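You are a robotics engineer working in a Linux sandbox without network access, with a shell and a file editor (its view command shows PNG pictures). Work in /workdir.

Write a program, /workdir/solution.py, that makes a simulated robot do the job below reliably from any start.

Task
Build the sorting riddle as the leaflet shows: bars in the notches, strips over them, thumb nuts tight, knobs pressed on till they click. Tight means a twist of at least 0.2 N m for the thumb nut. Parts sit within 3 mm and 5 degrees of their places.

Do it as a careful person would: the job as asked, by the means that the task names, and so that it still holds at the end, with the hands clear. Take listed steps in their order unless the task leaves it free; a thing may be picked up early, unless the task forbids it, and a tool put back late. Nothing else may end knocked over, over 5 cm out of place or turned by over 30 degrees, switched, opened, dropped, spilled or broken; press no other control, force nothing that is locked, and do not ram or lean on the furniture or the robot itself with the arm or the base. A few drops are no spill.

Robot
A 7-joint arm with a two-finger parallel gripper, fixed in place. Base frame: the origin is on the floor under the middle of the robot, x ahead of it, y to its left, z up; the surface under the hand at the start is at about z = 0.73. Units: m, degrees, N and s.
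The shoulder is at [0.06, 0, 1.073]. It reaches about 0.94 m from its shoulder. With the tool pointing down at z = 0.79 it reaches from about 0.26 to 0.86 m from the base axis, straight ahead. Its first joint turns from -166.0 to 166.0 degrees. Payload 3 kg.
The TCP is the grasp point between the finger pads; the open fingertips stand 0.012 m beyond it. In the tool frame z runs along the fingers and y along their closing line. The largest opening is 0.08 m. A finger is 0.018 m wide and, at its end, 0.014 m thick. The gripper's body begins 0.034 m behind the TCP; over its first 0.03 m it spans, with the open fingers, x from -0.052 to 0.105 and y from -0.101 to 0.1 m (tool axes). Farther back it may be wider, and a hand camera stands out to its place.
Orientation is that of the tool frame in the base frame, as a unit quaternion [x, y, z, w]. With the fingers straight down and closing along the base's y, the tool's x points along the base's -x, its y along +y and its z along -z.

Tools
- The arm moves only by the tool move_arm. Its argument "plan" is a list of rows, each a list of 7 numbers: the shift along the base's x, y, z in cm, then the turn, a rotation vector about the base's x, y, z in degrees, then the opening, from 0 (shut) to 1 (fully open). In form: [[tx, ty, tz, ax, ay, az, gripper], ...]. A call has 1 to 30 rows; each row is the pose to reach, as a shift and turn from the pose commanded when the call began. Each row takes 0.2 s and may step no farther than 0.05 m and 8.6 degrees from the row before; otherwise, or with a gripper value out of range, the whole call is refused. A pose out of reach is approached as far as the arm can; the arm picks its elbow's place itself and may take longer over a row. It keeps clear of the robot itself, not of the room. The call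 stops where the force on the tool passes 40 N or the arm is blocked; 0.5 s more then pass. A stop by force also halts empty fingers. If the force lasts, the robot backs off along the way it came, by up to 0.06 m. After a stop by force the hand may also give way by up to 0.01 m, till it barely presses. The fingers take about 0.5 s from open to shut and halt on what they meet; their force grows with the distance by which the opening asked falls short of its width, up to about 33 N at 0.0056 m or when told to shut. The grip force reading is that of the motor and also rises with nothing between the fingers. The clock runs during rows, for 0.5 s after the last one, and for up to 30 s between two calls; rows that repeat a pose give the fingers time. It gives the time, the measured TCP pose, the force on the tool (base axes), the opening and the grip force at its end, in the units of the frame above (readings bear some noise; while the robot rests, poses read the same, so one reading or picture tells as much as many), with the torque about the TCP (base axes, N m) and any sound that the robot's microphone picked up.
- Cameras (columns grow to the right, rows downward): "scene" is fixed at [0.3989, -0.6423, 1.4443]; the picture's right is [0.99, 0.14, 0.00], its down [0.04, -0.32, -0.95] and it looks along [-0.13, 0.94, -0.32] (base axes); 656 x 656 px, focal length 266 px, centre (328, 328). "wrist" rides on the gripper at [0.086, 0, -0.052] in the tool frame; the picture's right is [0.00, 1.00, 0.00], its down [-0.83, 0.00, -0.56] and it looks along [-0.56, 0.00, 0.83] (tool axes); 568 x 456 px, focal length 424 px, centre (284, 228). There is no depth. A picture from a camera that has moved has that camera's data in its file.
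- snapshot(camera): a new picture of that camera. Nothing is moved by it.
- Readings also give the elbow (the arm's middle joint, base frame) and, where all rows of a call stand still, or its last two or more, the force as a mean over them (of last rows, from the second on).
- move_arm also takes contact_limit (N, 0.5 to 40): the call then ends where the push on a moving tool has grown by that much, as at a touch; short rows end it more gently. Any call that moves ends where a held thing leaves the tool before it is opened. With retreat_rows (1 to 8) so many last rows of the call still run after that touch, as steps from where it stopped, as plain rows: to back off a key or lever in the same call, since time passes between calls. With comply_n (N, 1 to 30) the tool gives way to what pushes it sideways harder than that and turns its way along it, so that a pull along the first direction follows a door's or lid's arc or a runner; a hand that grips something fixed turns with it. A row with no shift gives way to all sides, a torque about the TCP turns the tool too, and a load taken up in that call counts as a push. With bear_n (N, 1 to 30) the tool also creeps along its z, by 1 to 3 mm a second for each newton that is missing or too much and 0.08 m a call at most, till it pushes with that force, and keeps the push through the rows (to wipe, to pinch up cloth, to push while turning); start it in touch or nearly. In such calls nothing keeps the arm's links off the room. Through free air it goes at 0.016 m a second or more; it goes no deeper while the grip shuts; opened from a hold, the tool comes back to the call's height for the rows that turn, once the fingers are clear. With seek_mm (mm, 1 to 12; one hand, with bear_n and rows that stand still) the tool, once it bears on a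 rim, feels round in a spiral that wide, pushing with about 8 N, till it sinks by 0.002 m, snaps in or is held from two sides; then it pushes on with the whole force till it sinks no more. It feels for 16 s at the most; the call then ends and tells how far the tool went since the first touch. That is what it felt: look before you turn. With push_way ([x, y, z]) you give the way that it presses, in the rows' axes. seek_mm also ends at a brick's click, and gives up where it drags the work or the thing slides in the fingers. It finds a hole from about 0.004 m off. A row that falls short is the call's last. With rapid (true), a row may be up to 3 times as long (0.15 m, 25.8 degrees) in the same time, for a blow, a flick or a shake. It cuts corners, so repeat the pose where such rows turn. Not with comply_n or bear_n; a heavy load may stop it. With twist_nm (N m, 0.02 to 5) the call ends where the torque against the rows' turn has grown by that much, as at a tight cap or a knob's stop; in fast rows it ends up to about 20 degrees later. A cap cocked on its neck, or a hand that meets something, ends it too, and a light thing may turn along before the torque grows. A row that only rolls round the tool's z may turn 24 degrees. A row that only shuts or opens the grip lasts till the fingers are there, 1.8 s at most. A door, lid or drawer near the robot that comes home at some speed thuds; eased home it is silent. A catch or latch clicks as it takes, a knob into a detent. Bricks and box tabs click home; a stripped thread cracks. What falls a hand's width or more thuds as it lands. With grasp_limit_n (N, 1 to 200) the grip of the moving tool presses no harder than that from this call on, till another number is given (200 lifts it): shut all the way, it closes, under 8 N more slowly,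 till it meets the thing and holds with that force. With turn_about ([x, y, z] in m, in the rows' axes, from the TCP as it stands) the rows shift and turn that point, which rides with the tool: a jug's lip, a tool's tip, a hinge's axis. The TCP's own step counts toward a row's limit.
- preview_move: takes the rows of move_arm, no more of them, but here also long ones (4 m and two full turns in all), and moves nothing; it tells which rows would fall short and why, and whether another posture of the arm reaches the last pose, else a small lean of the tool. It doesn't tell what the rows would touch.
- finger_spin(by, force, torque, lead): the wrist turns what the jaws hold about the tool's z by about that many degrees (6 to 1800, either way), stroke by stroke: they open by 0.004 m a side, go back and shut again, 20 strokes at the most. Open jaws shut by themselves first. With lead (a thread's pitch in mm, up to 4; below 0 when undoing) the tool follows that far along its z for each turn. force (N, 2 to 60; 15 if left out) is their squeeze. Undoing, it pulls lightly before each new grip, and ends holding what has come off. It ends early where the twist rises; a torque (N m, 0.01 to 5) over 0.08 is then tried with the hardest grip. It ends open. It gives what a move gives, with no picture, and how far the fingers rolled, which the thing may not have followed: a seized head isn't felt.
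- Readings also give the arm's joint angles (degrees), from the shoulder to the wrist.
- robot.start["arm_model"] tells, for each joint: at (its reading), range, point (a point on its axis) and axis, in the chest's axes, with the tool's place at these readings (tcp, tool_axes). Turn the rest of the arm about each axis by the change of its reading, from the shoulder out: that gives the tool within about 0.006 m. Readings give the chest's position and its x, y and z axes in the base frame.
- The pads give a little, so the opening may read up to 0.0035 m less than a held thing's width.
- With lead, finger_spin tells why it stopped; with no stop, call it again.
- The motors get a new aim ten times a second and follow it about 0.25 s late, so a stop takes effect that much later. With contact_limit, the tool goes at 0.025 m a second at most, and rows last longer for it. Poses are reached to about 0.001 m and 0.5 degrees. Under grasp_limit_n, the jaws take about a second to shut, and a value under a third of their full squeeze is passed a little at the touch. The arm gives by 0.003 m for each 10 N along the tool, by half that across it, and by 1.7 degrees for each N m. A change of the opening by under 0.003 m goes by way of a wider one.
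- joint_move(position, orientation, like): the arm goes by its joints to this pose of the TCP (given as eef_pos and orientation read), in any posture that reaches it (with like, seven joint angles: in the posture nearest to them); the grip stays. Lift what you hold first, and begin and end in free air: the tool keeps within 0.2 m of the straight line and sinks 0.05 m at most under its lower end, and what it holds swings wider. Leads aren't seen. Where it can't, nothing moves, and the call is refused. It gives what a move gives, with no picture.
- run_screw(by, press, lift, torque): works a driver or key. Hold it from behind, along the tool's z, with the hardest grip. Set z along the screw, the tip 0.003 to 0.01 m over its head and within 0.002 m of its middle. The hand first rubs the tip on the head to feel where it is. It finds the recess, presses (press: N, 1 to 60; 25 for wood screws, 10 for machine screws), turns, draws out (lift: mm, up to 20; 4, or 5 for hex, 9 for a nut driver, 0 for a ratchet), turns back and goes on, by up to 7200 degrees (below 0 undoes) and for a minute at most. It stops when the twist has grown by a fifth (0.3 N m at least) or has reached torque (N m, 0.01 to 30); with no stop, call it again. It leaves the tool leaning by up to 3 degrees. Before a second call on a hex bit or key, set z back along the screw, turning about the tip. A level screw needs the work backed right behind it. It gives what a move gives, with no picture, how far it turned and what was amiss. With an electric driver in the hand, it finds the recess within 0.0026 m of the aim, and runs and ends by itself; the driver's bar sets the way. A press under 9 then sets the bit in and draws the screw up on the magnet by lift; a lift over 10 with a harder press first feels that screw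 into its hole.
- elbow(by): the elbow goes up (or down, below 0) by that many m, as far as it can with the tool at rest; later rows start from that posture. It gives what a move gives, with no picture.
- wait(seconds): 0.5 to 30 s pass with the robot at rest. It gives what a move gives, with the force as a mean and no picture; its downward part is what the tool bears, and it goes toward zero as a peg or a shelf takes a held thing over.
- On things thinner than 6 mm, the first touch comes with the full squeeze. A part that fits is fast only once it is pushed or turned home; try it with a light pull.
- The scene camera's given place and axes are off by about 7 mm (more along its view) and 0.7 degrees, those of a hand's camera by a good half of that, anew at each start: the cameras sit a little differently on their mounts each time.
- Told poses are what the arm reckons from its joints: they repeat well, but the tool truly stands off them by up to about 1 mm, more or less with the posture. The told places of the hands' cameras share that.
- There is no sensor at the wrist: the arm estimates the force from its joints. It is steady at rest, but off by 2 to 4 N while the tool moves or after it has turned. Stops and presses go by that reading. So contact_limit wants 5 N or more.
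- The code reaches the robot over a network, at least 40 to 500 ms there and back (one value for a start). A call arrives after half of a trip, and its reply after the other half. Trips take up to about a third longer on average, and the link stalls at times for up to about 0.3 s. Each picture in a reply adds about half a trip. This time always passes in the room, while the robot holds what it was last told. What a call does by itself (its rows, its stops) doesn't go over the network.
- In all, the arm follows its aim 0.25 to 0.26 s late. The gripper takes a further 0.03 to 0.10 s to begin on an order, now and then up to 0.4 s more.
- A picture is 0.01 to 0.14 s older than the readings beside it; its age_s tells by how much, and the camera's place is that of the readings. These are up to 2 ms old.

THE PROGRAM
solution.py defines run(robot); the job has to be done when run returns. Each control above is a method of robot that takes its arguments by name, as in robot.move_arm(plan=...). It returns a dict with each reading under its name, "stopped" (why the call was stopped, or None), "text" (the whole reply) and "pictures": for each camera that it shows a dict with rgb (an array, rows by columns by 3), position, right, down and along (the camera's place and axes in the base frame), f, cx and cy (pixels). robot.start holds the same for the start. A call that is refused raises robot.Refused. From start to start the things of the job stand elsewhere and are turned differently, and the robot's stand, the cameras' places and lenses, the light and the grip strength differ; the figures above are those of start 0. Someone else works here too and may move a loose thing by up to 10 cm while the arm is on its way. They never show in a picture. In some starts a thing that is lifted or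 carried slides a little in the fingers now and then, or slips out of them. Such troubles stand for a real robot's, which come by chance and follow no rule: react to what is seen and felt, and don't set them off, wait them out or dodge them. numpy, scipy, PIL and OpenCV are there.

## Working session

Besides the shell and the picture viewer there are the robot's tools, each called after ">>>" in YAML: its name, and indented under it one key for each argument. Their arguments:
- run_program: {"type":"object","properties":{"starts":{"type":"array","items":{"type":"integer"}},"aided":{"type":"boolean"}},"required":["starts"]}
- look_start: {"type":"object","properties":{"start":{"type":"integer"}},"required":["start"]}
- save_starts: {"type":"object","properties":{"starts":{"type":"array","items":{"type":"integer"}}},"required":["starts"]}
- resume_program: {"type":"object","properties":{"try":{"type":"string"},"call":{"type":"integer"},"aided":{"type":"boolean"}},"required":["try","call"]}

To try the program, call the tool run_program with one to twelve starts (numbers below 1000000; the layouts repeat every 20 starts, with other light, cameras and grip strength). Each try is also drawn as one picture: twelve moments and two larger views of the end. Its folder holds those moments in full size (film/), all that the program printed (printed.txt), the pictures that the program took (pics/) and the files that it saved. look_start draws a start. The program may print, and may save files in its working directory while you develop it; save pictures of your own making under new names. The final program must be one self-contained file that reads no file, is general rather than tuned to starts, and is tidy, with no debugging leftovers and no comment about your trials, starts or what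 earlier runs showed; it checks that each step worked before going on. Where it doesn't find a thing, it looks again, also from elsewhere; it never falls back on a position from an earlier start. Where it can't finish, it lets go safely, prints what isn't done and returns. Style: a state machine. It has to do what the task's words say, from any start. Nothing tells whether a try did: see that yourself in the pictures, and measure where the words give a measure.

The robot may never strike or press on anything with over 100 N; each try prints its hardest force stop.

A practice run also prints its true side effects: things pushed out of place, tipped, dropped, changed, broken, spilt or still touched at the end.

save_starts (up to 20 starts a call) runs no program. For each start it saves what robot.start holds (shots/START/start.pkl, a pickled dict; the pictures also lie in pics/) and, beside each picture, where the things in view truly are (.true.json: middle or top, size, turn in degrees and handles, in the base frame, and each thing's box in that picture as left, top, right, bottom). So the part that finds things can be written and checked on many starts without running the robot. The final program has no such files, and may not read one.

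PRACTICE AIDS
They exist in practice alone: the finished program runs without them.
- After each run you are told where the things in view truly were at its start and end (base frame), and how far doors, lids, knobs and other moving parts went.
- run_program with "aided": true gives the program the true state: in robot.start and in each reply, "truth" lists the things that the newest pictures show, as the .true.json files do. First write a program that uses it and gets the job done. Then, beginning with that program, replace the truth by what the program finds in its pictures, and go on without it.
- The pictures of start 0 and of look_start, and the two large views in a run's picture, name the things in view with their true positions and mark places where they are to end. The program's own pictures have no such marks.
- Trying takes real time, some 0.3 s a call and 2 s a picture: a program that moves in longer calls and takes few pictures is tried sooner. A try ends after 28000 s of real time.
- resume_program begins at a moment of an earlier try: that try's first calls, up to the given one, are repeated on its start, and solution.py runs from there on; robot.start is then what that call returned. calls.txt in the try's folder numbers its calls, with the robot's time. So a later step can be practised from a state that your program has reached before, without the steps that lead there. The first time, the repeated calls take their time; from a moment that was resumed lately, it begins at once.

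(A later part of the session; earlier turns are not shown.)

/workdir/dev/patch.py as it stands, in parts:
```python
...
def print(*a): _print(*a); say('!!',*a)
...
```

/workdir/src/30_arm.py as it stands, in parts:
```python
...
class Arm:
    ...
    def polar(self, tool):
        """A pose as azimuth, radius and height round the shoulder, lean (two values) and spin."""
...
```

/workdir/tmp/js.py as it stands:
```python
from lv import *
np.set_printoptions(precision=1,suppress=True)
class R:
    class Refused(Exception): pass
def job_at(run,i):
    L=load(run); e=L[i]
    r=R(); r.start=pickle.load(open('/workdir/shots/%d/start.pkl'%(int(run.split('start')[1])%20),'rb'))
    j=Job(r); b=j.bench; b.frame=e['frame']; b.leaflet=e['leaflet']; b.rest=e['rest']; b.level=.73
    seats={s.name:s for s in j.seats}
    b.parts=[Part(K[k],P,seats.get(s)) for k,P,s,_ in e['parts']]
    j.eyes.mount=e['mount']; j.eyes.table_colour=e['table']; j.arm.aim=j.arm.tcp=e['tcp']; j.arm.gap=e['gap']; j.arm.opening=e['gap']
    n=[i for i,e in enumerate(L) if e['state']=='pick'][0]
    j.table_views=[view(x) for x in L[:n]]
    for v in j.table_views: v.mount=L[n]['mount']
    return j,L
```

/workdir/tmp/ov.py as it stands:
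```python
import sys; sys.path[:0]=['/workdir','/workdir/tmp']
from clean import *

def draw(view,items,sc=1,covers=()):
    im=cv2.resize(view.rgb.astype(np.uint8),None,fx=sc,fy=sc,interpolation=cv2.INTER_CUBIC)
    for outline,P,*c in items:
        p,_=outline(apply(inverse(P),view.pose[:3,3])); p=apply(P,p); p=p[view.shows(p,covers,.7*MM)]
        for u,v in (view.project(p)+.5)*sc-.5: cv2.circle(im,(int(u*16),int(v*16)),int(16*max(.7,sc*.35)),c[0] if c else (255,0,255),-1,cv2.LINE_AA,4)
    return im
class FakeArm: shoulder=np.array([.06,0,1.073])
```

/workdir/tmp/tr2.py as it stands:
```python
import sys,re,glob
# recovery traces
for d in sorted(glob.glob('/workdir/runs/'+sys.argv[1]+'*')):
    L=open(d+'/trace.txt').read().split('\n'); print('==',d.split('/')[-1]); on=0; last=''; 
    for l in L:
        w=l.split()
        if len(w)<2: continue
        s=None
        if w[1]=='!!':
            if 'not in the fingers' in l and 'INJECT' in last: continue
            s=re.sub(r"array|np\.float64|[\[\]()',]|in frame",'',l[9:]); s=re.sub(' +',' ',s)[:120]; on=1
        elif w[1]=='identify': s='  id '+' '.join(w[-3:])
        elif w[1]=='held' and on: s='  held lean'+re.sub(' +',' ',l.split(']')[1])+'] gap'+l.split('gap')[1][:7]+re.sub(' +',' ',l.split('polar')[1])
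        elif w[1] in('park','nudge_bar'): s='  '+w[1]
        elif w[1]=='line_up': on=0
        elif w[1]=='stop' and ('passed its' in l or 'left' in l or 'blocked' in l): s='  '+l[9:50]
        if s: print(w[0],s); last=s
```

>>> run_program:
  starts: [40,42,44,46,49,51,53,58]
  aided: true

```text
start 40: the program ran to its end; ended at 1093 s after 571 calls; force stops 0; side effects: none; picture: runs/033_start40/film.png
truly, at the start (base frame, m): aluminium bar middle [0.214, 0.517, 0.753], turned 45.0 degrees; aluminium bar middle [0.247, 0.527, 0.753], turned 45.0 degrees; aluminium bar middle [0.279, 0.536, 0.753], turned 45.0 degrees; aluminium bar middle [0.312, 0.545, 0.753], turned 45.0 degrees; aluminium bar middle [0.345, 0.555, 0.753], turned 45.0 degrees; aluminium bar middle [0.377, 0.564, 0.753], turned 45.0 degrees; aluminium bar middle [0.41, 0.573, 0.753], turned 45.0 degrees; clamp strip middle [0.797, 0.008, 0.735], turned 125.0 degrees; clamp strip middle [0.533, 0.135, 0.735], turned 48.0 degrees; thumb nut middle [0.772, 0.248, 0.737], turned -27.0 degrees; thumb nut middle [0.855, 0.142, 0.737], turned 79.0 degrees; thumb nut middle [0.884, 0.186, 0.737], turned 155.0 degrees; thumb nut middle [0.559, 0.041, 0.737], turned -70.0 degrees; red knob middle [0.691, 0.21, 0.747], turned -76.0 degrees; red knob middle [0.74, 0.319, 0.747], turned -119.0 degrees; bar rest middle [0.312, 0.545, 0.741], turned -74.0 degrees
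truly, at the end (base frame, m): aluminium bar middle [0.571, 0.402, 0.761], turned -135.0 degrees; aluminium bar middle [0.515, 0.346, 0.76], turned -89.0 degrees; aluminium bar middle [0.529, 0.36, 0.761], turned 45.0 degrees; aluminium bar middle [0.586, 0.416, 0.761], turned 45.0 degrees; aluminium bar middle [0.558, 0.388, 0.761], turned -135.0 degrees; aluminium bar middle [0.543, 0.374, 0.761], turned 45.0 degrees; aluminium bar middle [0.6, 0.431, 0.76], turned -87.0 degrees; clamp strip middle [0.487, 0.459, 0.771], turned -135.0 degrees; clamp strip middle [0.628, 0.318, 0.771], turned -135.0 degrees; thumb nut middle [0.688, 0.377, 0.789], turned -30.0 degrees; thumb nut middle [0.547, 0.519, 0.789], turned -82.0 degrees; thumb nut middle [0.675, 0.334, 0.757], turned -20.0 degrees; thumb nut middle [0.427, 0.399, 0.789], turned 175.0 degrees; red knob middle [0.691, 0.21, 0.747], turned -76.0 degrees; red knob middle [0.74, 0.319, 0.747], turned -119.0 degrees; riddle frame middle [0.558, 0.388, 0.757], turned -45.0 degrees
thumb nut 1: the part is not in the fingers
thumb nut 2: the part is not in the fingers
thumb nut 3: the part is not in the fingers
thumb nut 4: the part is not in the fingers
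thumb nut 4: no grip is in reach and clear
thumb nut 4: no grip is in reach and clear
thumb nut 4: no grip is in reach and clear
thumb nut 4: no grip is in reach and clear
thumb nut 4: no grip is in reach and clear
thumb nut 4: no grip is in reach and clear
thumb nut 4: no grip is in reach and clear
thumb nut 4: no grip is in reach and clear
Gave up: no grip is in reach and clear. Not done: thumb nut 4, knob 1, knob 2.
real 1293 s

start 42: the program ran to its end; ended at 1414 s after 798 calls; force stops 1, the hardest at 40 N; side effects: none; picture: runs/033_start42/film.png
truly, at the start (base frame, m): aluminium bar middle [0.288, 0.496, 0.753], turned 0.0 degrees; aluminium bar middle [0.318, 0.512, 0.753], turned 0.0 degrees; aluminium bar middle [0.348, 0.528, 0.753], turned 0.0 degrees; aluminium bar middle [0.377, 0.544, 0.753], turned 0.0 degrees; aluminium bar middle [0.407, 0.56, 0.753], turned 0.0 degrees; aluminium bar middle [0.437, 0.576, 0.753], turned 0.0 degrees; aluminium bar middle [0.467, 0.592, 0.753], turned 0.0 degrees; clamp strip middle [0.807, -0.034, 0.735], turned -154.0 degrees; clamp strip middle [0.707, 0.197, 0.735], turned 41.0 degrees; thumb nut middle [0.469, 0.225, 0.737], turned 27.0 degrees; thumb nut middle [0.545, 0.032, 0.737], turned -14.0 degrees; thumb nut middle [0.507, 0.18, 0.737], turned -126.0 degrees; thumb nut middle [0.716, 0.041, 0.737], turned 83.0 degrees; red knob middle [0.895, 0.296, 0.747], turned 79.0 degrees; red knob middle [0.785, 0.153, 0.747], turned 116.0 degrees; riddle frame middle [0.592, 0.352, 0.757], turned -45.0 degrees
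truly, at the end (base frame, m): aluminium bar middle [0.565, 0.324, 0.761], turned -135.0 degrees; aluminium bar middle [0.551, 0.31, 0.761], turned 45.0 degrees; aluminium bar middle [0.62, 0.381, 0.76], turned -17.0 degrees; aluminium bar middle [0.636, 0.395, 0.76], turned 96.0 degrees; aluminium bar middle [0.607, 0.367, 0.761], turned 45.0 degrees; aluminium bar middle [0.593, 0.352, 0.761], turned -135.0 degrees; aluminium bar middle [0.578, 0.339, 0.76], turned -22.0 degrees; clamp strip middle [0.522, 0.423, 0.771], turned 45.0 degrees; clamp strip middle [0.664, 0.282, 0.771], turned 45.0 degrees; thumb nut middle [0.582, 0.483, 0.789], turned -104.0 degrees; thumb nut middle [0.462, 0.362, 0.789], turned -60.0 degrees; thumb nut middle [0.724, 0.343, 0.789], turned 150.0 degrees; thumb nut middle [0.605, 0.222, 0.789], turned 104.0 degrees; red knob middle [0.653, 0.413, 0.783], turned -147.0 degrees; red knob middle [0.533, 0.292, 0.783], turned 29.0 degrees; riddle frame middle [0.593, 0.352, 0.757], turned -45.0 degrees
thumb nut 1: the part is not in the fingers
thumb nut 2: the part is not in the fingers
thumb nut 3: the part is not in the fingers
thumb nut 4: the part is not in the fingers
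thumb nut 4: the fingers met something on the way down
thumb nut 4: the part is not in the fingers
knob 1: the part is not in the fingers
knob 1: the part is not in the fingers
knob 2: the part is not in the fingers
The riddle is built.
real 1502 s

start 44: the program ran to its end; ended at 1456 s after 701 calls; force stops 0; side effects: none; picture: runs/033_start44/film.png
truly, at the start (base frame, m): aluminium bar middle [0.196, 0.61, 0.753], turned 0.0 degrees; aluminium bar middle [0.213, 0.639, 0.753], turned 0.0 degrees; aluminium bar middle [0.231, 0.668, 0.753], turned 0.0 degrees; aluminium bar middle [0.248, 0.697, 0.753], turned 0.0 degrees; aluminium bar middle [0.266, 0.726, 0.753], turned 0.0 degrees; aluminium bar middle [0.283, 0.755, 0.753], turned 0.0 degrees; aluminium bar middle [0.301, 0.785, 0.753], turned 0.0 degrees; clamp strip middle [0.329, 0.404, 0.735], turned 148.0 degrees; clamp strip middle [0.469, 0.222, 0.735], turned -82.0 degrees; thumb nut middle [0.773, 0.318, 0.737], turned -53.0 degrees; thumb nut middle [0.58, 0.367, 0.737], turned -152.0 degrees; thumb nut middle [0.631, 0.399, 0.737], turned -169.0 degrees; thumb nut middle [0.523, 0.31, 0.737], turned 23.0 degrees; red knob middle [0.673, 0.47, 0.747], turned 122.0 degrees; red knob middle [0.658, 0.309, 0.747], turned 10.0 degrees
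truly, at the end (base frame, m): aluminium bar middle [0.48, 0.52, 0.76], turned 156.0 degrees; aluminium bar middle [0.465, 0.507, 0.76], turned -70.0 degrees; aluminium bar middle [0.493, 0.535, 0.761], turned 45.0 degrees; aluminium bar middle [0.451, 0.493, 0.761], turned 45.0 degrees; aluminium bar middle [0.437, 0.478, 0.761], turned 45.0 degrees; aluminium bar middle [0.423, 0.465, 0.76], turned -66.0 degrees; aluminium bar middle [0.409, 0.45, 0.76], turned -135.0 degrees; clamp strip middle [0.522, 0.422, 0.771], turned 45.0 degrees; clamp strip middle [0.381, 0.563, 0.771], turned 45.0 degrees; thumb nut middle [0.462, 0.361, 0.789], turned 120.0 degrees; thumb nut middle [0.582, 0.482, 0.789], turned 31.0 degrees; thumb nut middle [0.44, 0.623, 0.789], turned -136.0 degrees; thumb nut middle [0.32, 0.503, 0.789], turned 98.0 degrees; red knob middle [0.511, 0.552, 0.783], turned 107.0 degrees; red knob middle [0.391, 0.432, 0.783], turned -14.0 degrees; riddle frame middle [0.451, 0.492, 0.757], turned -45.0 degrees
thumb nut 1: the part is not in the fingers
thumb nut 2: the part is not in the fingers
thumb nut 3: the part is not in the fingers
thumb nut 4: the part is not in the fingers
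knob 1: the part is not in the fingers
knob 2: the part is not in the fingers
The riddle is built.
real 1446 s

start 46: the program ran to its end; ended at 1366 s after 757 calls; force stops 0; side effects: none; picture: runs/033_start46/film.png
truly, at the start (base frame, m): aluminium bar middle [0.163, 0.608, 0.753], turned 0.0 degrees; aluminium bar middle [0.194, 0.623, 0.753], turned 0.0 degrees; aluminium bar middle [0.224, 0.637, 0.753], turned 0.0 degrees; aluminium bar middle [0.255, 0.652, 0.753], turned 0.0 degrees; aluminium bar middle [0.286, 0.667, 0.753], turned 0.0 degrees; aluminium bar middle [0.316, 0.682, 0.753], turned 0.0 degrees; aluminium bar middle [0.347, 0.696, 0.753], turned 0.0 degrees; clamp strip middle [0.578, 0.266, 0.735], turned 36.0 degrees; clamp strip middle [0.606, 0.162, 0.735], turned -134.0 degrees; thumb nut middle [0.695, 0.408, 0.737], turned 159.0 degrees; thumb nut middle [0.404, 0.366, 0.737], turned -21.0 degrees; thumb nut middle [0.743, 0.235, 0.737], turned -41.0 degrees; thumb nut middle [0.76, 0.289, 0.737], turned 51.0 degrees; red knob middle [0.613, 0.609, 0.747], turned 102.0 degrees; red knob middle [0.823, 0.413, 0.747], turned -106.0 degrees
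truly, at the end (base frame, m): aluminium bar middle [0.479, 0.451, 0.761], turned -135.0 degrees; aluminium bar middle [0.494, 0.464, 0.761], turned 45.0 degrees; aluminium bar middle [0.508, 0.478, 0.761], turned -135.0 degrees; aluminium bar middle [0.55, 0.521, 0.761], turned -135.0 degrees; aluminium bar middle [0.536, 0.507, 0.761], turned -135.0 degrees; aluminium bar middle [0.522, 0.493, 0.761], turned 45.0 degrees; aluminium bar middle [0.564, 0.535, 0.761], turned 45.0 degrees; clamp strip middle [0.592, 0.422, 0.771], turned -135.0 degrees; clamp strip middle [0.451, 0.564, 0.771], turned 45.0 degrees; thumb nut middle [0.652, 0.482, 0.789], turned 74.0 degrees; thumb nut middle [0.391, 0.504, 0.789], turned -179.0 degrees; thumb nut middle [0.511, 0.624, 0.789], turned -46.0 degrees; thumb nut middle [0.532, 0.362, 0.789], turned 164.0 degrees; red knob middle [0.461, 0.433, 0.783], turned 66.0 degrees; red knob middle [0.582, 0.553, 0.783], turned -150.0 degrees; riddle frame middle [0.521, 0.493, 0.757], turned -45.0 degrees
thumb nut 1: the part is not in the fingers
thumb nut 2: the part is not in the fingers
thumb nut 3: the part is not in the fingers
thumb nut 4: the part is not in the fingers
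knob 1: the part is not in the fingers
knob 2: the part is not in the fingers
The riddle is built.
real 1406 s

start 49: the program ran to its end; ended at 1165 s after 675 calls; force stops 0; side effects: none; picture: runs/033_start49/film.png
truly, at the start (base frame, m): aluminium bar middle [0.234, 0.566, 0.753], turned 0.0 degrees; aluminium bar middle [0.243, 0.599, 0.753], turned 0.0 degrees; aluminium bar middle [0.252, 0.632, 0.753], turned 0.0 degrees; aluminium bar middle [0.262, 0.664, 0.753], turned 0.0 degrees; aluminium bar middle [0.271, 0.697, 0.753], turned 0.0 degrees; aluminium bar middle [0.28, 0.73, 0.753], turned 0.0 degrees; aluminium bar middle [0.289, 0.763, 0.753], turned 0.0 degrees; clamp strip middle [0.557, 0.315, 0.735], turned -131.0 degrees; clamp strip middle [0.752, 0.061, 0.735], turned -143.0 degrees; thumb nut middle [0.436, 0.188, 0.737], turned 166.0 degrees; thumb nut middle [0.708, 0.346, 0.737], turned -62.0 degrees; thumb nut middle [0.682, 0.435, 0.737], turned 136.0 degrees; thumb nut middle [0.656, 0.474, 0.737], turned -119.0 degrees; red knob middle [0.704, 0.177, 0.747], turned -82.0 degrees; red knob middle [0.735, 0.274, 0.747], turned 93.0 degrees; riddle frame middle [0.486, 0.458, 0.757], turned -45.0 degrees
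truly, at the end (base frame, m): aluminium bar middle [0.458, 0.43, 0.761], turned 45.0 degrees; aluminium bar middle [0.443, 0.416, 0.761], turned 45.0 degrees; aluminium bar middle [0.514, 0.487, 0.761], turned -135.0 degrees; aluminium bar middle [0.528, 0.5, 0.76], turned 45.0 degrees; aluminium bar middle [0.5, 0.473, 0.761], turned -135.0 degrees; aluminium bar middle [0.485, 0.459, 0.761], turned 45.0 degrees; aluminium bar middle [0.472, 0.444, 0.761], turned -135.0 degrees; clamp strip middle [0.557, 0.388, 0.771], turned 45.0 degrees; clamp strip middle [0.415, 0.529, 0.771], turned 45.0 degrees; thumb nut middle [0.355, 0.468, 0.789], turned 100.0 degrees; thumb nut middle [0.616, 0.448, 0.789], turned -150.0 degrees; thumb nut middle [0.497, 0.328, 0.789], turned 173.0 degrees; thumb nut middle [0.474, 0.589, 0.789], turned 90.0 degrees; red knob middle [0.426, 0.398, 0.783], turned -33.0 degrees; red knob middle [0.58, 0.448, 0.775], turned 135.0 degrees; riddle frame middle [0.486, 0.458, 0.757], turned -45.0 degrees
thumb nut 1: the part is not in the fingers
thumb nut 2: the part is not in the fingers
thumb nut 3: the part is not in the fingers
thumb nut 4: the part is not in the fingers
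knob 1: the part is not in the fingers
knob 2: the part is not in the fingers
knob 2: no grip is in reach and clear
knob 2: no grip is in reach and clear
knob 2: no grip is in reach and clear
knob 2: no grip is in reach and clear
knob 2: no grip is in reach and clear
knob 2: no grip is in reach and clear
knob 2: no grip is in reach and clear
knob 2: no grip is in reach and clear
Gave up: no grip is in reach and clear. Not done: knob 2.
real 1280 s

start 51: the program ran to its end; ended at 1624 s after 778 calls; force stops 0; side effects: none; picture: runs/033_start51/film.png
truly, at the start (base frame, m): aluminium bar middle [0.204, 0.618, 0.753], turned 0.0 degrees; aluminium bar middle [0.221, 0.648, 0.753], turned 0.0 degrees; aluminium bar middle [0.238, 0.677, 0.753], turned 0.0 degrees; aluminium bar middle [0.255, 0.706, 0.753], turned 0.0 degrees; aluminium bar middle [0.272, 0.736, 0.753], turned 0.0 degrees; aluminium bar middle [0.289, 0.765, 0.753], turned 0.0 degrees; aluminium bar middle [0.306, 0.795, 0.753], turned 0.0 degrees; clamp strip middle [0.676, 0.273, 0.735], turned -125.0 degrees; clamp strip middle [0.379, 0.224, 0.735], turned -31.0 degrees; thumb nut middle [0.841, 0.411, 0.737], turned 154.0 degrees; thumb nut middle [0.658, 0.366, 0.737], turned -122.0 degrees; thumb nut middle [0.685, 0.447, 0.737], turned -78.0 degrees; thumb nut middle [0.694, 0.136, 0.737], turned 103.0 degrees; red knob middle [0.535, 0.131, 0.747], turned 130.0 degrees; red knob middle [0.363, 0.352, 0.747], turned -91.0 degrees; riddle frame middle [0.451, 0.494, 0.757], turned -45.0 degrees
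truly, at the end (base frame, m): aluminium bar middle [0.479, 0.523, 0.761], turned 45.0 degrees; aluminium bar middle [0.466, 0.508, 0.761], turned 45.0 degrees; aluminium bar middle [0.493, 0.537, 0.761], turned 45.0 degrees; aluminium bar middle [0.451, 0.494, 0.761], turned 45.0 degrees; aluminium bar middle [0.437, 0.48, 0.761], turned 45.0 degrees; aluminium bar middle [0.423, 0.466, 0.76], turned 56.0 degrees; aluminium bar middle [0.409, 0.451, 0.76], turned -135.0 degrees; clamp strip middle [0.522, 0.424, 0.771], turned 45.0 degrees; clamp strip middle [0.38, 0.565, 0.771], turned 45.0 degrees; thumb nut middle [0.462, 0.363, 0.789], turned 30.0 degrees; thumb nut middle [0.582, 0.484, 0.789], turned 74.0 degrees; thumb nut middle [0.44, 0.625, 0.789], turned 58.0 degrees; thumb nut middle [0.32, 0.505, 0.789], turned 44.0 degrees; red knob middle [0.391, 0.434, 0.783], turned 58.0 degrees; red knob middle [0.425, 0.436, 0.775], turned -131.0 degrees; riddle frame middle [0.451, 0.494, 0.757], turned -45.0 degrees
thumb nut 1: the part is not in the fingers
thumb nut 1: the part is not in the fingers
thumb nut 2: the part is not in the fingers
thumb nut 3: the part is not in the fingers
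thumb nut 4: the part is not in the fingers
knob 1: the part is not in the fingers
knob 2: the part is not in the fingers
knob 2: no grip is in reach and clear
knob 2: no grip is in reach and clear
knob 2: no grip is in reach and clear
knob 2: no grip is in reach and clear
knob 2: no grip is in reach and clear
knob 2: no grip is in reach and clear
knob 2: no grip is in reach and clear
knob 2: no grip is in reach and clear
Gave up: no grip is in reach and clear. Not done: knob 2.
real 1619 s

start 53: the program ran to its end; ended at 1101 s after 571 calls; force stops 0; side effects: none; picture: runs/033_start53/film.png
truly, at the start (base frame, m): aluminium bar middle [0.483, 0.467, 0.753], turned 0.0 degrees; aluminium bar middle [0.517, 0.471, 0.753], turned 0.0 degrees; aluminium bar middle [0.551, 0.476, 0.753], turned 0.0 degrees; aluminium bar middle [0.584, 0.48, 0.753], turned 0.0 degrees; aluminium bar middle [0.618, 0.484, 0.753], turned 0.0 degrees; aluminium bar middle [0.652, 0.489, 0.753], turned 0.0 degrees; aluminium bar middle [0.685, 0.493, 0.753], turned 0.0 degrees; clamp strip middle [0.592, 0.006, 0.735], turned -175.0 degrees; clamp strip middle [0.754, 0.041, 0.735], turned 83.0 degrees; thumb nut middle [0.621, -0.16, 0.737], turned 62.0 degrees; thumb nut middle [0.567, -0.14, 0.737], turned 61.0 degrees; thumb nut middle [0.424, -0.046, 0.737], turned -69.0 degrees; thumb nut middle [0.837, -0.157, 0.737], turned 32.0 degrees; red knob middle [0.719, -0.227, 0.747], turned 44.0 degrees; red knob middle [0.574, -0.219, 0.747], turned -167.0 degrees; riddle frame middle [0.618, 0.18, 0.757], turned -90.0 degrees
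truly, at the end (base frame, m): aluminium bar middle [0.638, 0.181, 0.761], turned 0.0 degrees; aluminium bar middle [0.578, 0.18, 0.761], turned 180.0 degrees; aluminium bar middle [0.558, 0.181, 0.761], turned 180.0 degrees; aluminium bar middle [0.618, 0.18, 0.761], turned 0.0 degrees; aluminium bar middle [0.598, 0.18, 0.761], turned 0.0 degrees; aluminium bar middle [0.658, 0.18, 0.76], turned 0.0 degrees; aluminium bar middle [0.678, 0.18, 0.76], turned 180.0 degrees; clamp strip middle [0.618, 0.08, 0.771], turned 180.0 degrees; clamp strip middle [0.619, 0.28, 0.771], turned 180.0 degrees; thumb nut middle [0.671, 0.105, 0.771], turned 90.0 degrees; thumb nut middle [0.702, 0.08, 0.789], turned -73.0 degrees; thumb nut middle [0.534, 0.281, 0.789], turned -92.0 degrees; thumb nut middle [0.837, -0.157, 0.737], turned 32.0 degrees; red knob middle [0.719, -0.227, 0.747], turned 44.0 degrees; red knob middle [0.574, -0.219, 0.747], turned -167.0 degrees; riddle frame middle [0.618, 0.18, 0.757], turned -90.0 degrees
thumb nut 1: the part is not in the fingers
thumb nut 2: the part is not in the fingers
thumb nut 3: the part is not in the fingers
thumb nut 3: no grip is in reach and clear
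thumb nut 3: no grip is in reach and clear
thumb nut 3: no grip is in reach and clear
thumb nut 3: no grip is in reach and clear
thumb nut 3: no grip is in reach and clear
thumb nut 3: no grip is in reach and clear
thumb nut 3: no grip is in reach and clear
thumb nut 3: no grip is in reach and clear
Gave up: no grip is in reach and clear. Not done: thumb nut 3, thumb nut 4, knob 1, knob 2.
real 1203 s

start 58: the program ran to its end; ended at 1048 s after 568 calls; force stops 0; side effects: none; picture: runs/033_start58/film.png
truly, at the start (base frame, m): aluminium bar middle [0.446, 0.28, 0.753], turned 0.0 degrees; aluminium bar middle [0.478, 0.269, 0.753], turned 0.0 degrees; aluminium bar middle [0.511, 0.259, 0.753], turned 0.0 degrees; aluminium bar middle [0.543, 0.248, 0.753], turned 0.0 degrees; aluminium bar middle [0.575, 0.237, 0.753], turned 0.0 degrees; aluminium bar middle [0.608, 0.227, 0.753], turned 0.0 degrees; aluminium bar middle [0.64, 0.216, 0.753], turned 0.0 degrees; clamp strip middle [0.657, -0.222, 0.735], turned -155.0 degrees; clamp strip middle [0.569, -0.413, 0.735], turned -175.0 degrees; thumb nut middle [0.531, -0.199, 0.737], turned -18.0 degrees; thumb nut middle [0.466, 0.021, 0.737], turned -30.0 degrees; thumb nut middle [0.373, -0.338, 0.737], turned -148.0 degrees; thumb nut middle [0.358, -0.134, 0.737], turned 176.0 degrees; red knob middle [0.659, -0.353, 0.747], turned -43.0 degrees; red knob middle [0.482, -0.134, 0.747], turned 136.0 degrees; riddle frame middle [0.618, -0.02, 0.757], turned -90.0 degrees
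truly, at the end (base frame, m): aluminium bar middle [0.657, -0.02, 0.761], turned -180.0 degrees; aluminium bar middle [0.558, -0.02, 0.761], turned -180.0 degrees; aluminium bar middle [0.577, -0.019, 0.761], turned -180.0 degrees; aluminium bar middle [0.678, -0.019, 0.761], turned -180.0 degrees; aluminium bar middle [0.638, -0.02, 0.761], turned -180.0 degrees; aluminium bar middle [0.618, -0.019, 0.761], turned -180.0 degrees; aluminium bar middle [0.597, -0.02, 0.761], turned -180.0 degrees; clamp strip middle [0.617, 0.081, 0.771], turned 0.0 degrees; clamp strip middle [0.618, -0.119, 0.771], turned 0.0 degrees; thumb nut middle [0.383, 0.034, 0.737], turned 36.0 degrees; thumb nut middle [0.532, 0.08, 0.789], turned 179.0 degrees; thumb nut middle [0.702, 0.08, 0.789], turned 99.0 degrees; thumb nut middle [0.703, -0.12, 0.789], turned -165.0 degrees; red knob middle [0.659, -0.353, 0.747], turned -43.0 degrees; red knob middle [0.482, -0.134, 0.747], turned 136.0 degrees; riddle frame middle [0.618, -0.02, 0.757], turned -90.0 degrees
thumb nut 1: the part is not in the fingers
thumb nut 2: the part is not where it was
thumb nut 2: the arm did not get there (out of reach)
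thumb nut 2: the part is not in the fingers
thumb nut 3: the part is not in the fingers
thumb nut 4: the part is not in the fingers
thumb nut 4: the arm did not get there (out of reach)
thumb nut 4: the arm did not get there (out of reach)
thumb nut 4: the arm did not get there (out of reach)
thumb nut 4: the arm did not get there (out of reach)
thumb nut 4: the arm did not get there (out of reach)
thumb nut 4: the arm did not get there (out of reach)
thumb nut 4: the arm did not get there (out of reach)
thumb nut 4: the arm did not get there (out of reach)
Gave up: the arm did not get there (out of reach). Not done: thumb nut 4, knob 1, knob 2.
real 1195 s
```

```bash
cd /workdir && python3 tmp/tr2.py 033 | grep -v "  id " | awk '{k=$0; sub(/^[0-9]+ /,"",k)} k!=p {print} {p=k}' | cut -c1-130 | grep -v "no grip is in" | awk '/^==/{n=0} {print}' | head -210
```

```text
== 033_start40
398 INJECT thumb nut 1 14 18
434  examine v49 tilt 1 -28.6 110.7 20.9 err -0.1 0.3 0.1 tilt 0
454   held lean [-0. 0.1 0.1] gap 0.0266 [ 33.3 0. -0.9 186. ] stretch 0.448
478 INJECT thumb nut 2 nasty 7 11
512  examine v57 tilt 0 -216.7 -3.5 6.5 err -0. 0.2 -0.1 tilt 0
533   held lean [-0. 0. 0.1] gap 0.0255 [19.9 0.1 0. 55.1] stretch 0.618
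556   park
576 INJECT thumb nut 3 11 15
612  examine v67 tilt 0 -208.9 82.6 7. err -0.1 -0.3 0.1 tilt 0
631   held lean [-0. 0.3 0.2] gap 0.027  [ 17.1 0.1 0.3 162.7] stretch 0.541
658   park
679 INJECT thumb nut 4 nasty 17 21
715  examine v77 tilt 90 -120.1 -46.1 26.3 err -0.2 0.4 -0.4 tilt 90
773  examine v82 tilt 90 -119.9 -46. 26.3 err -0.4 0.5 -0.4 tilt 90
831  examine v87 tilt 90 -120.2 -46.3 26. err -0. 0.5 -0.7 tilt 90
879  examine v92 tilt 90 -119.9 -46.3 26.4 err -0.2 0.7 -0.2 tilt 90
927  examine v97 tilt 90 -119.9 -46. 26.5 err -0.4 0.5 -0.2 tilt 90
978  examine v102 tilt 90 -120.1 -46.2 26.2 err -0.1 0.5 -0.5 tilt 90
1025  examine v107 tilt 91 -119.8 -46.2 26.6 err -0.4 0.7 -0.1 tilt 90
1072  examine v112 tilt 91 -119.6 -46.2 26. err -0.5 0.9 -0.7 tilt 90
== 033_start42
412 INJECT thumb nut 1 4 8
447  examine v50 tilt 0 -179.3 242.8 6.5 err 0.3 -0.1 -0.4 tilt 0
470   held lean [ 0.1 -0. -0. ] gap 0.0254 [ 6.3 0.1 -0.1 116.9] stretch 0.419
503 INJECT thumb nut 2 2 6
537  examine v58 tilt 0 -62.7 181.2 6.5 err 0.4 0.4 -0.1 tilt 0
558   held lean [-0.1 -0.1 -0.1] gap 0.0254 [ 22. -0.1 0.1 128.4] stretch 0.413
584 INJECT thumb nut 3 nasty 8 12
619  examine v66 tilt 66 -17.9 69.8 44. err 0.1 -0.1 -0.8 tilt 67
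638   held lean [ 0.2 -44.6 0.1] gap 0.0259 [ 30.3 9.4 19.5 167.2] stretch 0.569
638   park
658   held lean [ 0. -0.4 0.3] gap 0.0254 [ 20.7 -0.3 -0.2 116.4] stretch 0.334
690 INJECT thumb nut 4 nasty 13 17
726  examine v77 tilt 179 -232.1 35. 6. err 0.4 0.3 -0.6 tilt 180
747   held lean [ 0.1 134.9 -0.4] gap 0.0254 [ 13.8 -38.7 -24. 120.9] stretch 0.571
747   park
792  examine v84 tilt 90 -280.7 203.7 11.1 err 0.3 0.4 -1.5 tilt 90
814 thumb nut 4: the fingers met something on the way down
844  examine v90 tilt 90 -280.8 203.7 11.1 err 0.3 0.3 -1.5 tilt 90
863   held lean [ 0.2 39.8 -0.4] gap 0.0254 [ 1.4 -42.9 -26.3 121.5] stretch 0.474
863   park
904  examine v97 tilt 0 -285.1 206.9 6.5 err 0. -0. -0.1 tilt 0
920   held lean [-0. -0. -0.] gap 0.0267 [ 0.4 0. 0. 120. ] stretch 0.512
922   stop r 8: the held thing left the tool; t
924 thumb nut 4: the part is not in the fingers
954  examine v103 tilt 180 -307.7 248.3 5.8 err 0.4 -0.1 -0.8 tilt 180
970   held lean [ -0.4 130.2 0.1] gap 0.0251 [ -3.9 -41.1 -27.9 123.4] stretch 0.459
970   park
998 unwind -75.8 21.5 76.3 -> -11.0 7.0 1.0
1020  examine v110 tilt 90 -311.4 250.1 11.5 err -0.2 -0. -1.1 tilt 90
1037   held lean [ 0.1 40. 0.1] gap 0.0254 [ -4. -41.5 -28. 123.7] stretch 0.460
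1037   park
1078  examine v117 tilt 0 -314.5 252.6 6.2 err 0.1 0. -0.4 tilt 0
1095   held lean [0.2 0.4 0.4] gap 0.0254 [ -4.9 0.5 -0. 112.6] stretch 0.502
1127 INJECT knob 1 nasty 19 23
1163  examine v125 tilt 80 -17.1 17.8 43.8 err -0.5 -0.2 -0.9 tilt 80
1181   held lean [-0.2 40.1 -0.2] gap 0.0259 [ 32.1 -18.8 35.8 35.8] stretch 0.690
1181   park
1187   stop r 20: the force on the tool passed i
1188 knob 1: the part is not in the fingers
1206 unwind -119.2 -13.9 117.0 -> 2.7 6.8 1.4
1228  examine v131 tilt 0 -103.1 274.2 16.1 err -0. 0.3 -0.6 tilt 0
1243   held lean [-0.2 -0.1 -0.4] gap 0.0262 [ 11.8 -0.3 0. 123.6] stretch 0.349
1275   park
1303 INJECT knob 2 nasty 16 20
1339  examine v142 tilt 82 -40.4 -51.5 44.1 err 0.3 0.2 -1.6 tilt 83
1356   held lean [ -0.2 -49.9 0.1] gap 0.0259 [30.3 32.1 -1.2 88.7] stretch 0.623
1356   park
1381   held lean [ 0.2 0.1 -0.2] gap 0.0262 [ 17.3 0.2 -0.1 122.5] stretch 0.335
1414 The riddle is built.
== 033_start44
504 INJECT thumb nut 1 nasty 12 16
546  examine v49 tilt 57 9.9 46.7 42.8 err 0.2 0.5 -1.1 tilt 57
574   held lean [ -0.3 -45.3 -0.3] gap 0.0269 [ 53.3 -11.6 -4.3 -47.3] stretch 0.489
574   park
602   held lean [-0.2 -0.3 0.1] gap 0.0272 [ 69.4 -0.4 0. 124.2] stretch 0.337
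640 INJECT thumb nut 2 nasty 8 12
681  examine v59 tilt 0 -211.7 -148. 6.9 err -0.1 0.3 -0.1 tilt 0
706   held lean [ 0. -0. 0.2] gap 0.0265 [ 34.8 -0. -0. -26.6] stretch 0.708
737 INJECT thumb nut 3 25 29
783  examine v67 tilt 145 179.1 -75.4 12.6 err 1.4 2.7 2.6 tilt 38
816   held lean [ 0. -115.1 -0. ] gap 0.0269 [ 64.7 -21. -27.9 -13.4] stretch 0.604
816   park
864  examine v75 tilt 90 156.6 230.6 11.6 err 0.3 0.1 -1.3 tilt 90
894   held lean [-0.3 40. -0.1] gap 0.0255 [ 75.9 -41.4 -27.9 126. ] stretch 0.357
894   park
927 unwind -61.2 -10.5 128.4 -> 66.8 6.7 4.6
954  examine v83 tilt 0 174.9 247.5 6.6 err -0.6 0.2 -0.3 tilt 0
975   held lean [ 0.3 -0.3 -0.2] gap 0.0255 [ 78.4 -0.1 -0.3 125.8] stretch 0.384
1006 INJECT thumb nut 4 nasty 15 19
1048  examine v91 tilt 0 -175.9 21.3 6.4 err -0.5 0.7 -0.5 tilt 0
1067   held lean [ 0.3 -0.3 0.1] gap 0.0272 [ 35.3 -0. -0.3 114.2] stretch 0.537
1112 INJECT knob 1 nasty 14 18
1153  examine v99 tilt 135 32.1 -52.2 48.5 err -0.4 0.7 -0.7 tilt 135
1170   held lean [ 0.1 89.9 0.1] gap 0.0265 [ 54. -14. -43.6 168.7] stretch 0.513
1170   park
1217 unwind 14.5 19.3 73.9 -> 78.6 6.8 0.4
1230  examine v106 tilt 97 159.2 246.2 13.6 err -0.5 0. -0.5 tilt 97
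1248   held lean [ 0.1 49.9 0.3] gap 0.0265 [ 77.5 -35. -31.5 131.9] stretch 0.333
1248   park
1294 unwind -37.9 -18.4 107.8 -> 78.4 6.8 0.2
1306  examine v113 tilt 0 158.6 243.3 16.3 err 0. -0.4 -0.8 tilt 0
1323   held lean [-0.1 0.1 -0.2] gap 0.0262 [ 76.3 -0. 0.1 118.8] stretch 0.376
1362 INJECT knob 2 11 15
1402  examine v122 tilt 2 -18. -90.3 51.9 err 0.4 0.4 -1.1 tilt 0
1419   held lean [-0.1 -0.4 0.2] gap 0.0262 [ 49.3 -0.8 -1.6 115.5] stretch 0.626
1455 The riddle is built.
== 033_start46
409 INJECT thumb nut 1 nasty 10 14
445  examine v50 tilt 180 91.4 187. 6.3 err 0.2 -0.2 -0.9 tilt 180
468   held lean [ -0.2 130.1 0.4] gap 0.0264 [ 58.3 -42.4 -26.7 121.6] stretch 0.398
468   park
498 unwind -74.9 -12.2 122.2 -> 47.7 6.9 5.0
521  examine v57 tilt 90 89.1 270.9 12. err -0.1 -0.5 -1.2 tilt 90
545   held lean [ 0.2 39.9 0.3] gap 0.0254 [ 60.8 -43.8 -24.3 122.7] stretch 0.331
545   park
574 unwind -86.3 -9.3 135.2 -> 53.6 6.9 -1.6
598  examine v65 tilt 0 84.5 266.6 6.6 err 0.2 0.3 -0.6 tilt 0
617   held lean [-0. 0. 0.3] gap 0.0252 [ 59.4 0.3 0. 126.5] stretch 0.355
641 INJECT thumb nut 2 nasty 4 8
674  examine v73 tilt 0 -184.1 -62.8 6.6 err -0.2 -0.4 -0.5 tilt 0
693   held lean [ 0. -0.1 0.4] gap 0.0256 [ 32.6 0. 0. 123.4] stretch 0.679
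716 INJECT thumb nut 3 nasty 14 18
751  examine v81 tilt 180 -180.3 -54.7 6.7 err 0.3 -0. -0.5 tilt 180
777   held lean [ 0.1 -149.9 -0.3] gap 0.0268 [32.6 28.7 -9.1 72.3] stretch 0.652
777   park
820  examine v88 tilt 90 -389.6 120.2 12.3 err 0.2 -0.6 -0.9 tilt 90
843   held lean [ -0.2 -54.9 0.2] gap 0.0252 [ 11.1 25.7 23.2 131.6] stretch 0.684
843   park
873 unwind 80.0 44.3 -94.3 -> 11.9 6.8 -0.7
890  examine v95 tilt 0 -388.5 120.7 6.7 err 0. -0.3 -0.4 tilt 0
910   held lean [ 0. -0.2 0.2] gap 0.0272 [ 11.5 0.2 0.1 114.4] stretch 0.591
938 INJECT thumb nut 4 13 17
973  examine v103 tilt 179 -151.4 78.1 6.4 err 0.3 -0.4 -0.8 tilt 180
996   held lean [ 0.7 129.6 -0.1] gap 0.0268 [ 32.3 50.3 -6.9 -96.9] stretch 0.554
996   park
1037 unwind -117.7 -10.3 130.7 -> 16.1 6.8 0.9
1059  examine v110 tilt 90 -176.6 272.3 12. err 0.1 0.3 -1.2 tilt 90
1078   held lean [ 0.5 39.8 -0.1] gap 0.0254 [ 24.6 -46.4 -19. 111.8] stretch 0.360
1078   park
1110 unwind -119.3 -10.4 131.7 -> 14.4 6.8 1.9
1132  examine v117 tilt 0 -182.8 272.1 6.7 err -0.3 0.1 -0.5 tilt 0
1148   held lean [-0.1 -0.2 0.3] gap 0.0256 [ 23.1 -0.2 -0. 114.8] stretch 0.368
1171   park
1200 INJECT knob 1 2 6
1233  examine v127 tilt 0 122.8 254.9 16.3 err 0.5 -0.4 -0.9 tilt 0
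1247   held lean [-0.2 -0. 0.1] gap 0.026  [ 63.9 -0.2 0.1 123.1] stretch 0.372
1282   park
1304 INJECT knob 2 24 28
1341  examine v139 tilt 0 0.7 -85.3 53.3 err -0.2 -0.5 -0.7 tilt 0
1366 The riddle is built.
== 033_start49
354   park
425 INJECT thumb nut 1 4 8
456 unwind -31.6 18.6 72.2 -> 30.5 6.9 1.1
467  examine v51 tilt 0 -138.9 210.7 6.2 err 0.4 0.2 -0.8 tilt 0
487   held lean [-0. -0. 0.] gap 0.0267 [ 29.2 0.1 0.1 127. ] stretch 0.365
512 INJECT thumb nut 2 6 10
545  examine v59 tilt 0 -153.7 -85.1 6.6 err -0.3 -0.1 -0.2 tilt 0
564   held lean [-0.2 -0.2 0. ] gap 0.0255 [ 34.5 -0.3 0. 142.5] stretch 0.647
586 INJECT thumb nut 3 nasty 28 32
625  examine v67 tilt 10 -14.7 -69.1 40.1 err -0.1 -0.2 -0.8 tilt 12
651   held lean [ 0.2 10.3 0. ] gap 0.0255 [45.7 2.8 0.5 17.7] stretch 0.614
651   park
670   held lean [ 0.2 -0.1 -0.1] gap 0.027  [ 18.8 0. -0.2 123.5] stretch 0.441
694 INJECT thumb nut 4 3 7
728  examine v77 tilt 0 -156.3 -122.3 6.8 err -0.2 0.5 -0.1 tilt 0
745   held lean [-0. -0.4 -0. ] gap 0.0273 [ 35. 0. 0.4 -11.8] stretch 0.683
769 INJECT knob 1 14 18
805  examine v85 tilt 0 -153.2 166.2 16.1 err 0.7 -0. -0.9 tilt 0
824   held lean [ 0. -0.1 -0.2] gap 0.0264 [ 29. -0.1 -0.1 100.1] stretch 0.405
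855 INJECT knob 2 14 18
889  examine v94 tilt 74 -73.4 -59.2 44.1 err -0.1 0.2 -0.7 tilt 74
926  examine v99 tilt 73 -73.4 -59.5 43.6 err 0.2 0.3 -1.2 tilt 74
964  examine v104 tilt 74 -73.5 -59.2 43.8 err -0. 0.1 -1. tilt 74
1003  examine v109 tilt 74 -73.6 -59.4 43.7 err 0.2 0.2 -1.1 tilt 74
1042  examine v114 tilt 73 -73.5 -59.4 43.5 err 0.2 0.2 -1.3 tilt 74
1080  examine v119 tilt 74 -73.4 -59.4 43.5 err 0. 0.3 -1.3 tilt 74
1116  examine v124 tilt 74 -73.3 -59.4 44.1 err -0. 0.4 -0.8 tilt 74
1154  examine v129 tilt 74 -73.2 -59.4 43.7 err -0. 0.4 -1.1 tilt 74
== 033_start51
469 INJECT thumb nut 1 4 8
510  examine v51 tilt 0 -393.7 70. 6.9 err 0.7 -0.3 0.4 tilt 0
533   held lean [-0.1 -0.3 0.1] gap 0.0267 [ 14.8 -0.3 -0.1 123. ] stretch 0.568
535   stop r 8: the held thing left the tool; t
537 thumb nut 1: the part is not in the fingers
570  examine v57 tilt 0 -394.9 69.6 7. err -0.1 -0.8 0.5 tilt 0
592   held lean [-0.1 -0.2 0.1] gap 0.0252 [ 14.8 -0.2 -0. 120.1] stretch 0.569
623 INJECT thumb nut 2 nasty 8 12
662  examine v65 tilt 180 -235.9 -91.2 6.9 err 1.1 -0.5 0.4 tilt 180
685   held lean [ -0.4 130.4 0. ] gap 0.0252 [ 32. 11. -48.8 192.7] stretch 0.576
685   park
748  examine v72 tilt 90 -237.6 77.7 11.9 err 0.6 -0.9 -0.5 tilt 90
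772   held lean [ 0.3 45.1 0.3] gap 0.0252 [ 28.6 -33.1 -29.8 131.4] stretch 0.446
772   park
826  examine v79 tilt 0 -241.9 76.9 6.6 err 0.2 -0.4 0.1 tilt 0
849   held lean [-0.2 -0. 0.2] gap 0.0264 [ 27.8 -0.1 0.2 113.1] stretch 0.502
877 INJECT thumb nut 3 nasty 20 24
918  examine v87 tilt 0 167.4 5.4 6.7 err 0.5 0.2 0.2 tilt 0
938   held lean [-0.2 -0.1 -0. ] gap 0.027  [66.2 -0. 0.2 80.9] stretch 0.591
968   park
1000 INJECT thumb nut 4 nasty 22 26
1028 unwind -89.9 -12.6 120.7 -> 31.2 7.1 5.4
1053  examine v97 tilt 0 -55.4 160.1 7. err 0. -0.2 0.3 tilt 0
1072   held lean [ 0.1 0.1 -0.1] gap 0.0255 [47.1 0.2 -0.2 87. ] stretch 0.395
1097 INJECT knob 1 nasty 11 15
1136  examine v105 tilt 76 -118.9 153.7 12. err 0.2 0.3 -0.7 tilt 76
1160   held lean [ 0.4 -45. 0.2] gap 0.0261 [ 40.4 -27.5 -18.7 -81.6] stretch 0.367
1160   park
```

```bash
cd /workdir && python3 tmp/tr2.py 033_start51 | tail -12 | grep -v "no grip" | tail -4;  python3 tmp/tr2.py 033_start53 | grep -v "no grip" | tail -3; python3 tmp/tr2.py 033_start58 | grep -v "  id " | cut -c1-130 | head -30; grep -n "examine" runs/033_start51/trace.txt | tail -1 | cut -c1-60; cat tmp/lv.py | head -50
```

```text
1559   id tilt 73 0.91
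1559  examine v147 tilt 73 -22.5 59.1 43.8 err 1.1 -0.5 -0.6 tilt 74
1606   id tilt 74 0.97
1606  examine v152 tilt 74 -22.5 59.1 44.2 err 1.1 -0.5 -0.3 tilt 74
1043  examine v110 tilt 34 -74.9 -54.1 40.8 err -0.6 1.1 -0.3 tilt 35
1086   id tilt 34 0.94
1086  examine v115 tilt 34 -74.9 -54. 41. err -0.7 1.1 -0.1 tilt 35
== 033_start58
450 INJECT thumb nut 1 16 20
485 unwind -58.4 19.4 73.7 -> 5.6 6.8 0.0
497  examine v52 tilt 57 46.1 128.2 17.8 err -0.2 -0.1 -1.1 tilt 58
522   held lean [-0. -0.2 -0.1] gap 0.0254 [ 2.9 0.1 0. 192.1] stretch 0.338
544 thumb nut 2: the part is not where it was
575  examine v60 tilt 35 48.4 126.6 8.9 err -0.2 0.4 -1. tilt 38
594 thumb nut 2: the arm did not get there out of reach
629  examine v65 tilt 34 48.5 126.8 8.6 err -0.4 0.6 -1.2 tilt 38
653   held lean [-0.2 0.1 0.1] gap 0.0269 [ 3.6 3.3 -34.5 -16.6] stretch 0.310
653   park
678   held lean [-0.1 -0. 0.3] gap 0.0271 [ 57.2 -0.1 0.1 113.9] stretch 0.394
678 INJECT thumb nut 2 24 28
709 unwind 73.9 40.8 -92.1 -> 11.5 6.9 -6.9
727  examine v73 tilt 0 150.7 -17.7 7.2 err -0.4 -0.5 -0.7 tilt 4
750   held lean [-0.4 0.1 -0.1] gap 0.0254 [12.7 0.3 0.4 83.8] stretch 0.517
782 INJECT thumb nut 3 25 29
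822  examine v82 tilt 13 13.3 -65.7 41.2 err -0.8 0.6 -0.8 tilt 14
847   held lean [ 0.1 -0.4 -0.2] gap 0.0265 [ -0.5 -0.8 12.8 171.1] stretch 0.590
847   park
871   held lean [ 0.3 -0. 0.1] gap 0.0273 [-36.9 0.2 -0.3 125.3] stretch 0.340
900 INJECT thumb nut 4 nasty 11 15
937  examine v92 tilt 180 1.6 177.2 6.4 err -0.6 0.3 -0.5 tilt 180
955   held lean [ -0.1 130. 0.2] gap 0.0269 [ -2.4 -39. -31.1 128.5] stretch 0.290
955   park
964 thumb nut 4: the arm did not get there out of reach
965   park
972 thumb nut 4: the arm did not get there out of reach
973   park
982 thumb nut 4: the arm did not get there out of reach
392: 1606 !!  examine v152 tilt 74 in frame [-22.5  59.1  44
# usage: lv.py out run:idx[,idx..] ... [cols=..] [sc=..] [ov=1]
import sys,pickle; sys.path[:0]=['/workdir','/workdir/tmp']
from ov import *
import clean as S
K={k.name:k for k in (BAR,STRIP,NUT,KNOB)}
def load(run): return pickle.load(open('/workdir/runs/%s/log.pkl'%run,'rb'))
def view(e):
    rgb=cv2.imdecode(e['jpg'],1)
    return View(dict(rgb=rgb,f=e['f'],cx=284,cy=228),e['tcp'],e['mount'],e['gap'])
if __name__=='__main__':
    o=dict(cols=3,sc=1,ov=0,crop=0); ims=[]
    for a in sys.argv[2:]:
        if '=' in a: k,v=a.split('='); o[k]=eval(v)
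    for a in sys.argv[2:]:
        if '=' in a: continue
        run,idx=a.split(':'); L=load(run)
        for i in eval('['+idx+']'):
            e=L[i]; v=view(e); items=[]
            if o['ov']:
                n=L[min(i+1,len(L)-1)] if o['ov']==2 else e
                if n['frame'] is not None: items.append((frame_outline,n['frame'],(0,255,255)))
                items+=[(K[k].outline,P) for k,P,_,_ in n['parts']]
            im=draw(v,items,o['sc'])
            if o['crop']: c=[int(x*o['sc']) for x in o['crop']]; im=np.ascontiguousarray(im[c[1]:c[3],c[0]:c[2]])
            cv2.putText(im,'%s v%d %s'%(run,i,e['state']),(3,14),0,0.45,(255,255,0),1); ims.append(im)
    while len(ims)%o['cols']: ims.append(ims[0]*0)
    cv2.imwrite(sys.argv[1],np.vstack([np.hstack(ims[i:i+o['cols']]) for i in range(0,len(ims),o['cols'])])[...,::-1])
```

```bash
cd /workdir/tmp && python3 lv.py o.png 033_start40:76 033_start49:93 033_start51:151 033_start53:114 cols=2 sc=1.5 crop=[134,108,434,348]; grep -n "not get there" -B4 ../runs/033_start58/trace.txt | sed -n 1,24p | cut -c1-220
```

```text
260-  547 search thumb nut 2 t587
261-  575    identify thumb nut v60 n3 [490.8  27.4 739. ] tilt 35 0.96
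262-  575 !!  examine v60 tilt 35 in frame [ 48.4 126.6   8.9] [('err', array([-0.2,  0.4, -1. ]), 'tilt', 38)]
263-  575 pick thumb nut 2 t619
264:  594 !! thumb nut 2: the arm did not get there (out of reach)
--
371-  937 pick thumb nut 4 t1027
372-  951    fit thumb nut v93 n1 [0.1 1.1 0.1] [-0.  0. -0.] 0.98
373-  955    held [-4.6  0.   9.2] [ -0.1 130.    0.2] gap 0.0269 39.4 polar [ -2.4 -39.  -31.1 128.5] stretch 0.290
374-  955 park thumb nut 4 t1038
375:  964 !! thumb nut 4: the arm did not get there (out of reach)
376-  964 recover thumb nut 4 t1058
377-  965 park thumb nut 4 t1059
378:  972 !! thumb nut 4: the arm did not get there (out of reach)
379-  972 recover thumb nut 4 t1078
380-  973 park thumb nut 4 t1079
381:  982 !! thumb nut 4: the arm did not get there (out of reach)
382-  982 recover thumb nut 4 t1091
383-  983 park thumb nut 4 t1092
384:  992 !! thumb nut 4: the arm did not get there (out of reach)
385-  992 recover thumb nut 4 t1107
386-  994 park thumb nut 4 t1108
387: 1002 !! thumb nut 4: the arm did not get there (out of reach)
388- 1002 recover thumb nut 4 t1126
```

View /workdir/tmp/o.png

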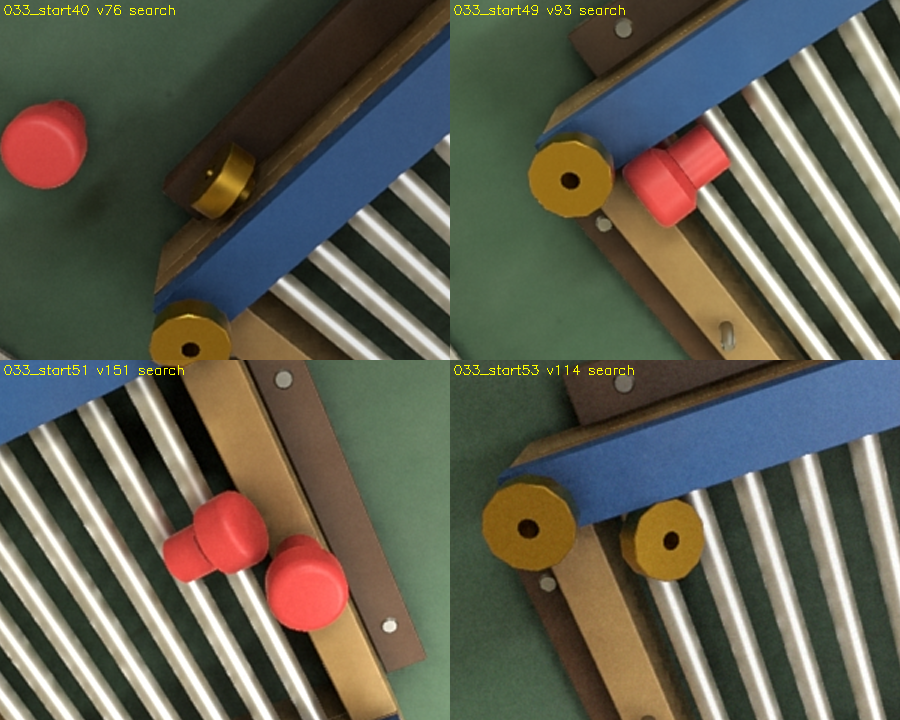

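```bash
cd /workdir && awk '$2>940 && $2<985' runs/033_start58/calls.txt; cd tmp; python3 - <<'E'
from js import *
j,L=job_at('033_start58',93)
for i in range(90,len(L)): print(i,L[i]['state'],L[i]['joints'],L[i]['tcp'][:3,3]*1000,j.arm.polar(L[i]['tcp'])[3:])
E
tail -5 ../runs/033_start58/trace.txt | cut -c1-200
```

```text
524 949.4 s move_arm
525 950.6 s wait
526 950.9 s snapshot
527 952.0 s move_arm
528 953.6 s move_arm
529 954.7 s move_arm
530 961.5 s move_arm
531 962.7 s wait
532 963.6 s move_arm
533 964.7 s move_arm
534 970.2 s move_arm
535 971.4 s wait
536 972.3 s move_arm
537 973.4 s move_arm
538 979.4 s move_arm
539 980.6 s wait
540 981.7 s move_arm
541 982.8 s move_arm
90 search [-65.8, -11.1, 66.6, 155.8, 31.9, 38.2, 35.8] [434.7  -1.2 880.4] [  8.8   4.8 -62.7]
91 search [-55.5, -11.2, 56.0, 159.0, 1.4, 32.6, -58.8] [424.8 -30.6 880.7] [-8.8  4.6 61.9]
92 search [-26.6, -5.2, 25.3, 163.0, 9.7, 11.8, -187.5] [456.  -24.3 879.8] [  0.1 -10.1 180.5]
93 pick [-87.5, -63.6, 122.3, 163.5, -4.8, -14.6, -71.5] [437.4 -15.4 776.1] [-39.  -31.2 128.4]
 1021 park thumb nut 4 t1156
 1028 !! thumb nut 4: the arm did not get there (out of reach)
 1028 park thumb nut 4 t1165
 1047    stop  ['heard: thud'] [ 311.4 -132.2  901.6] F [ 0.  -0.2 -0.4] gap 0.0338
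 1048 !! Gave up: the arm did not get there (out of reach). Not done: thumb nut 4, knob 1, knob 2.
```

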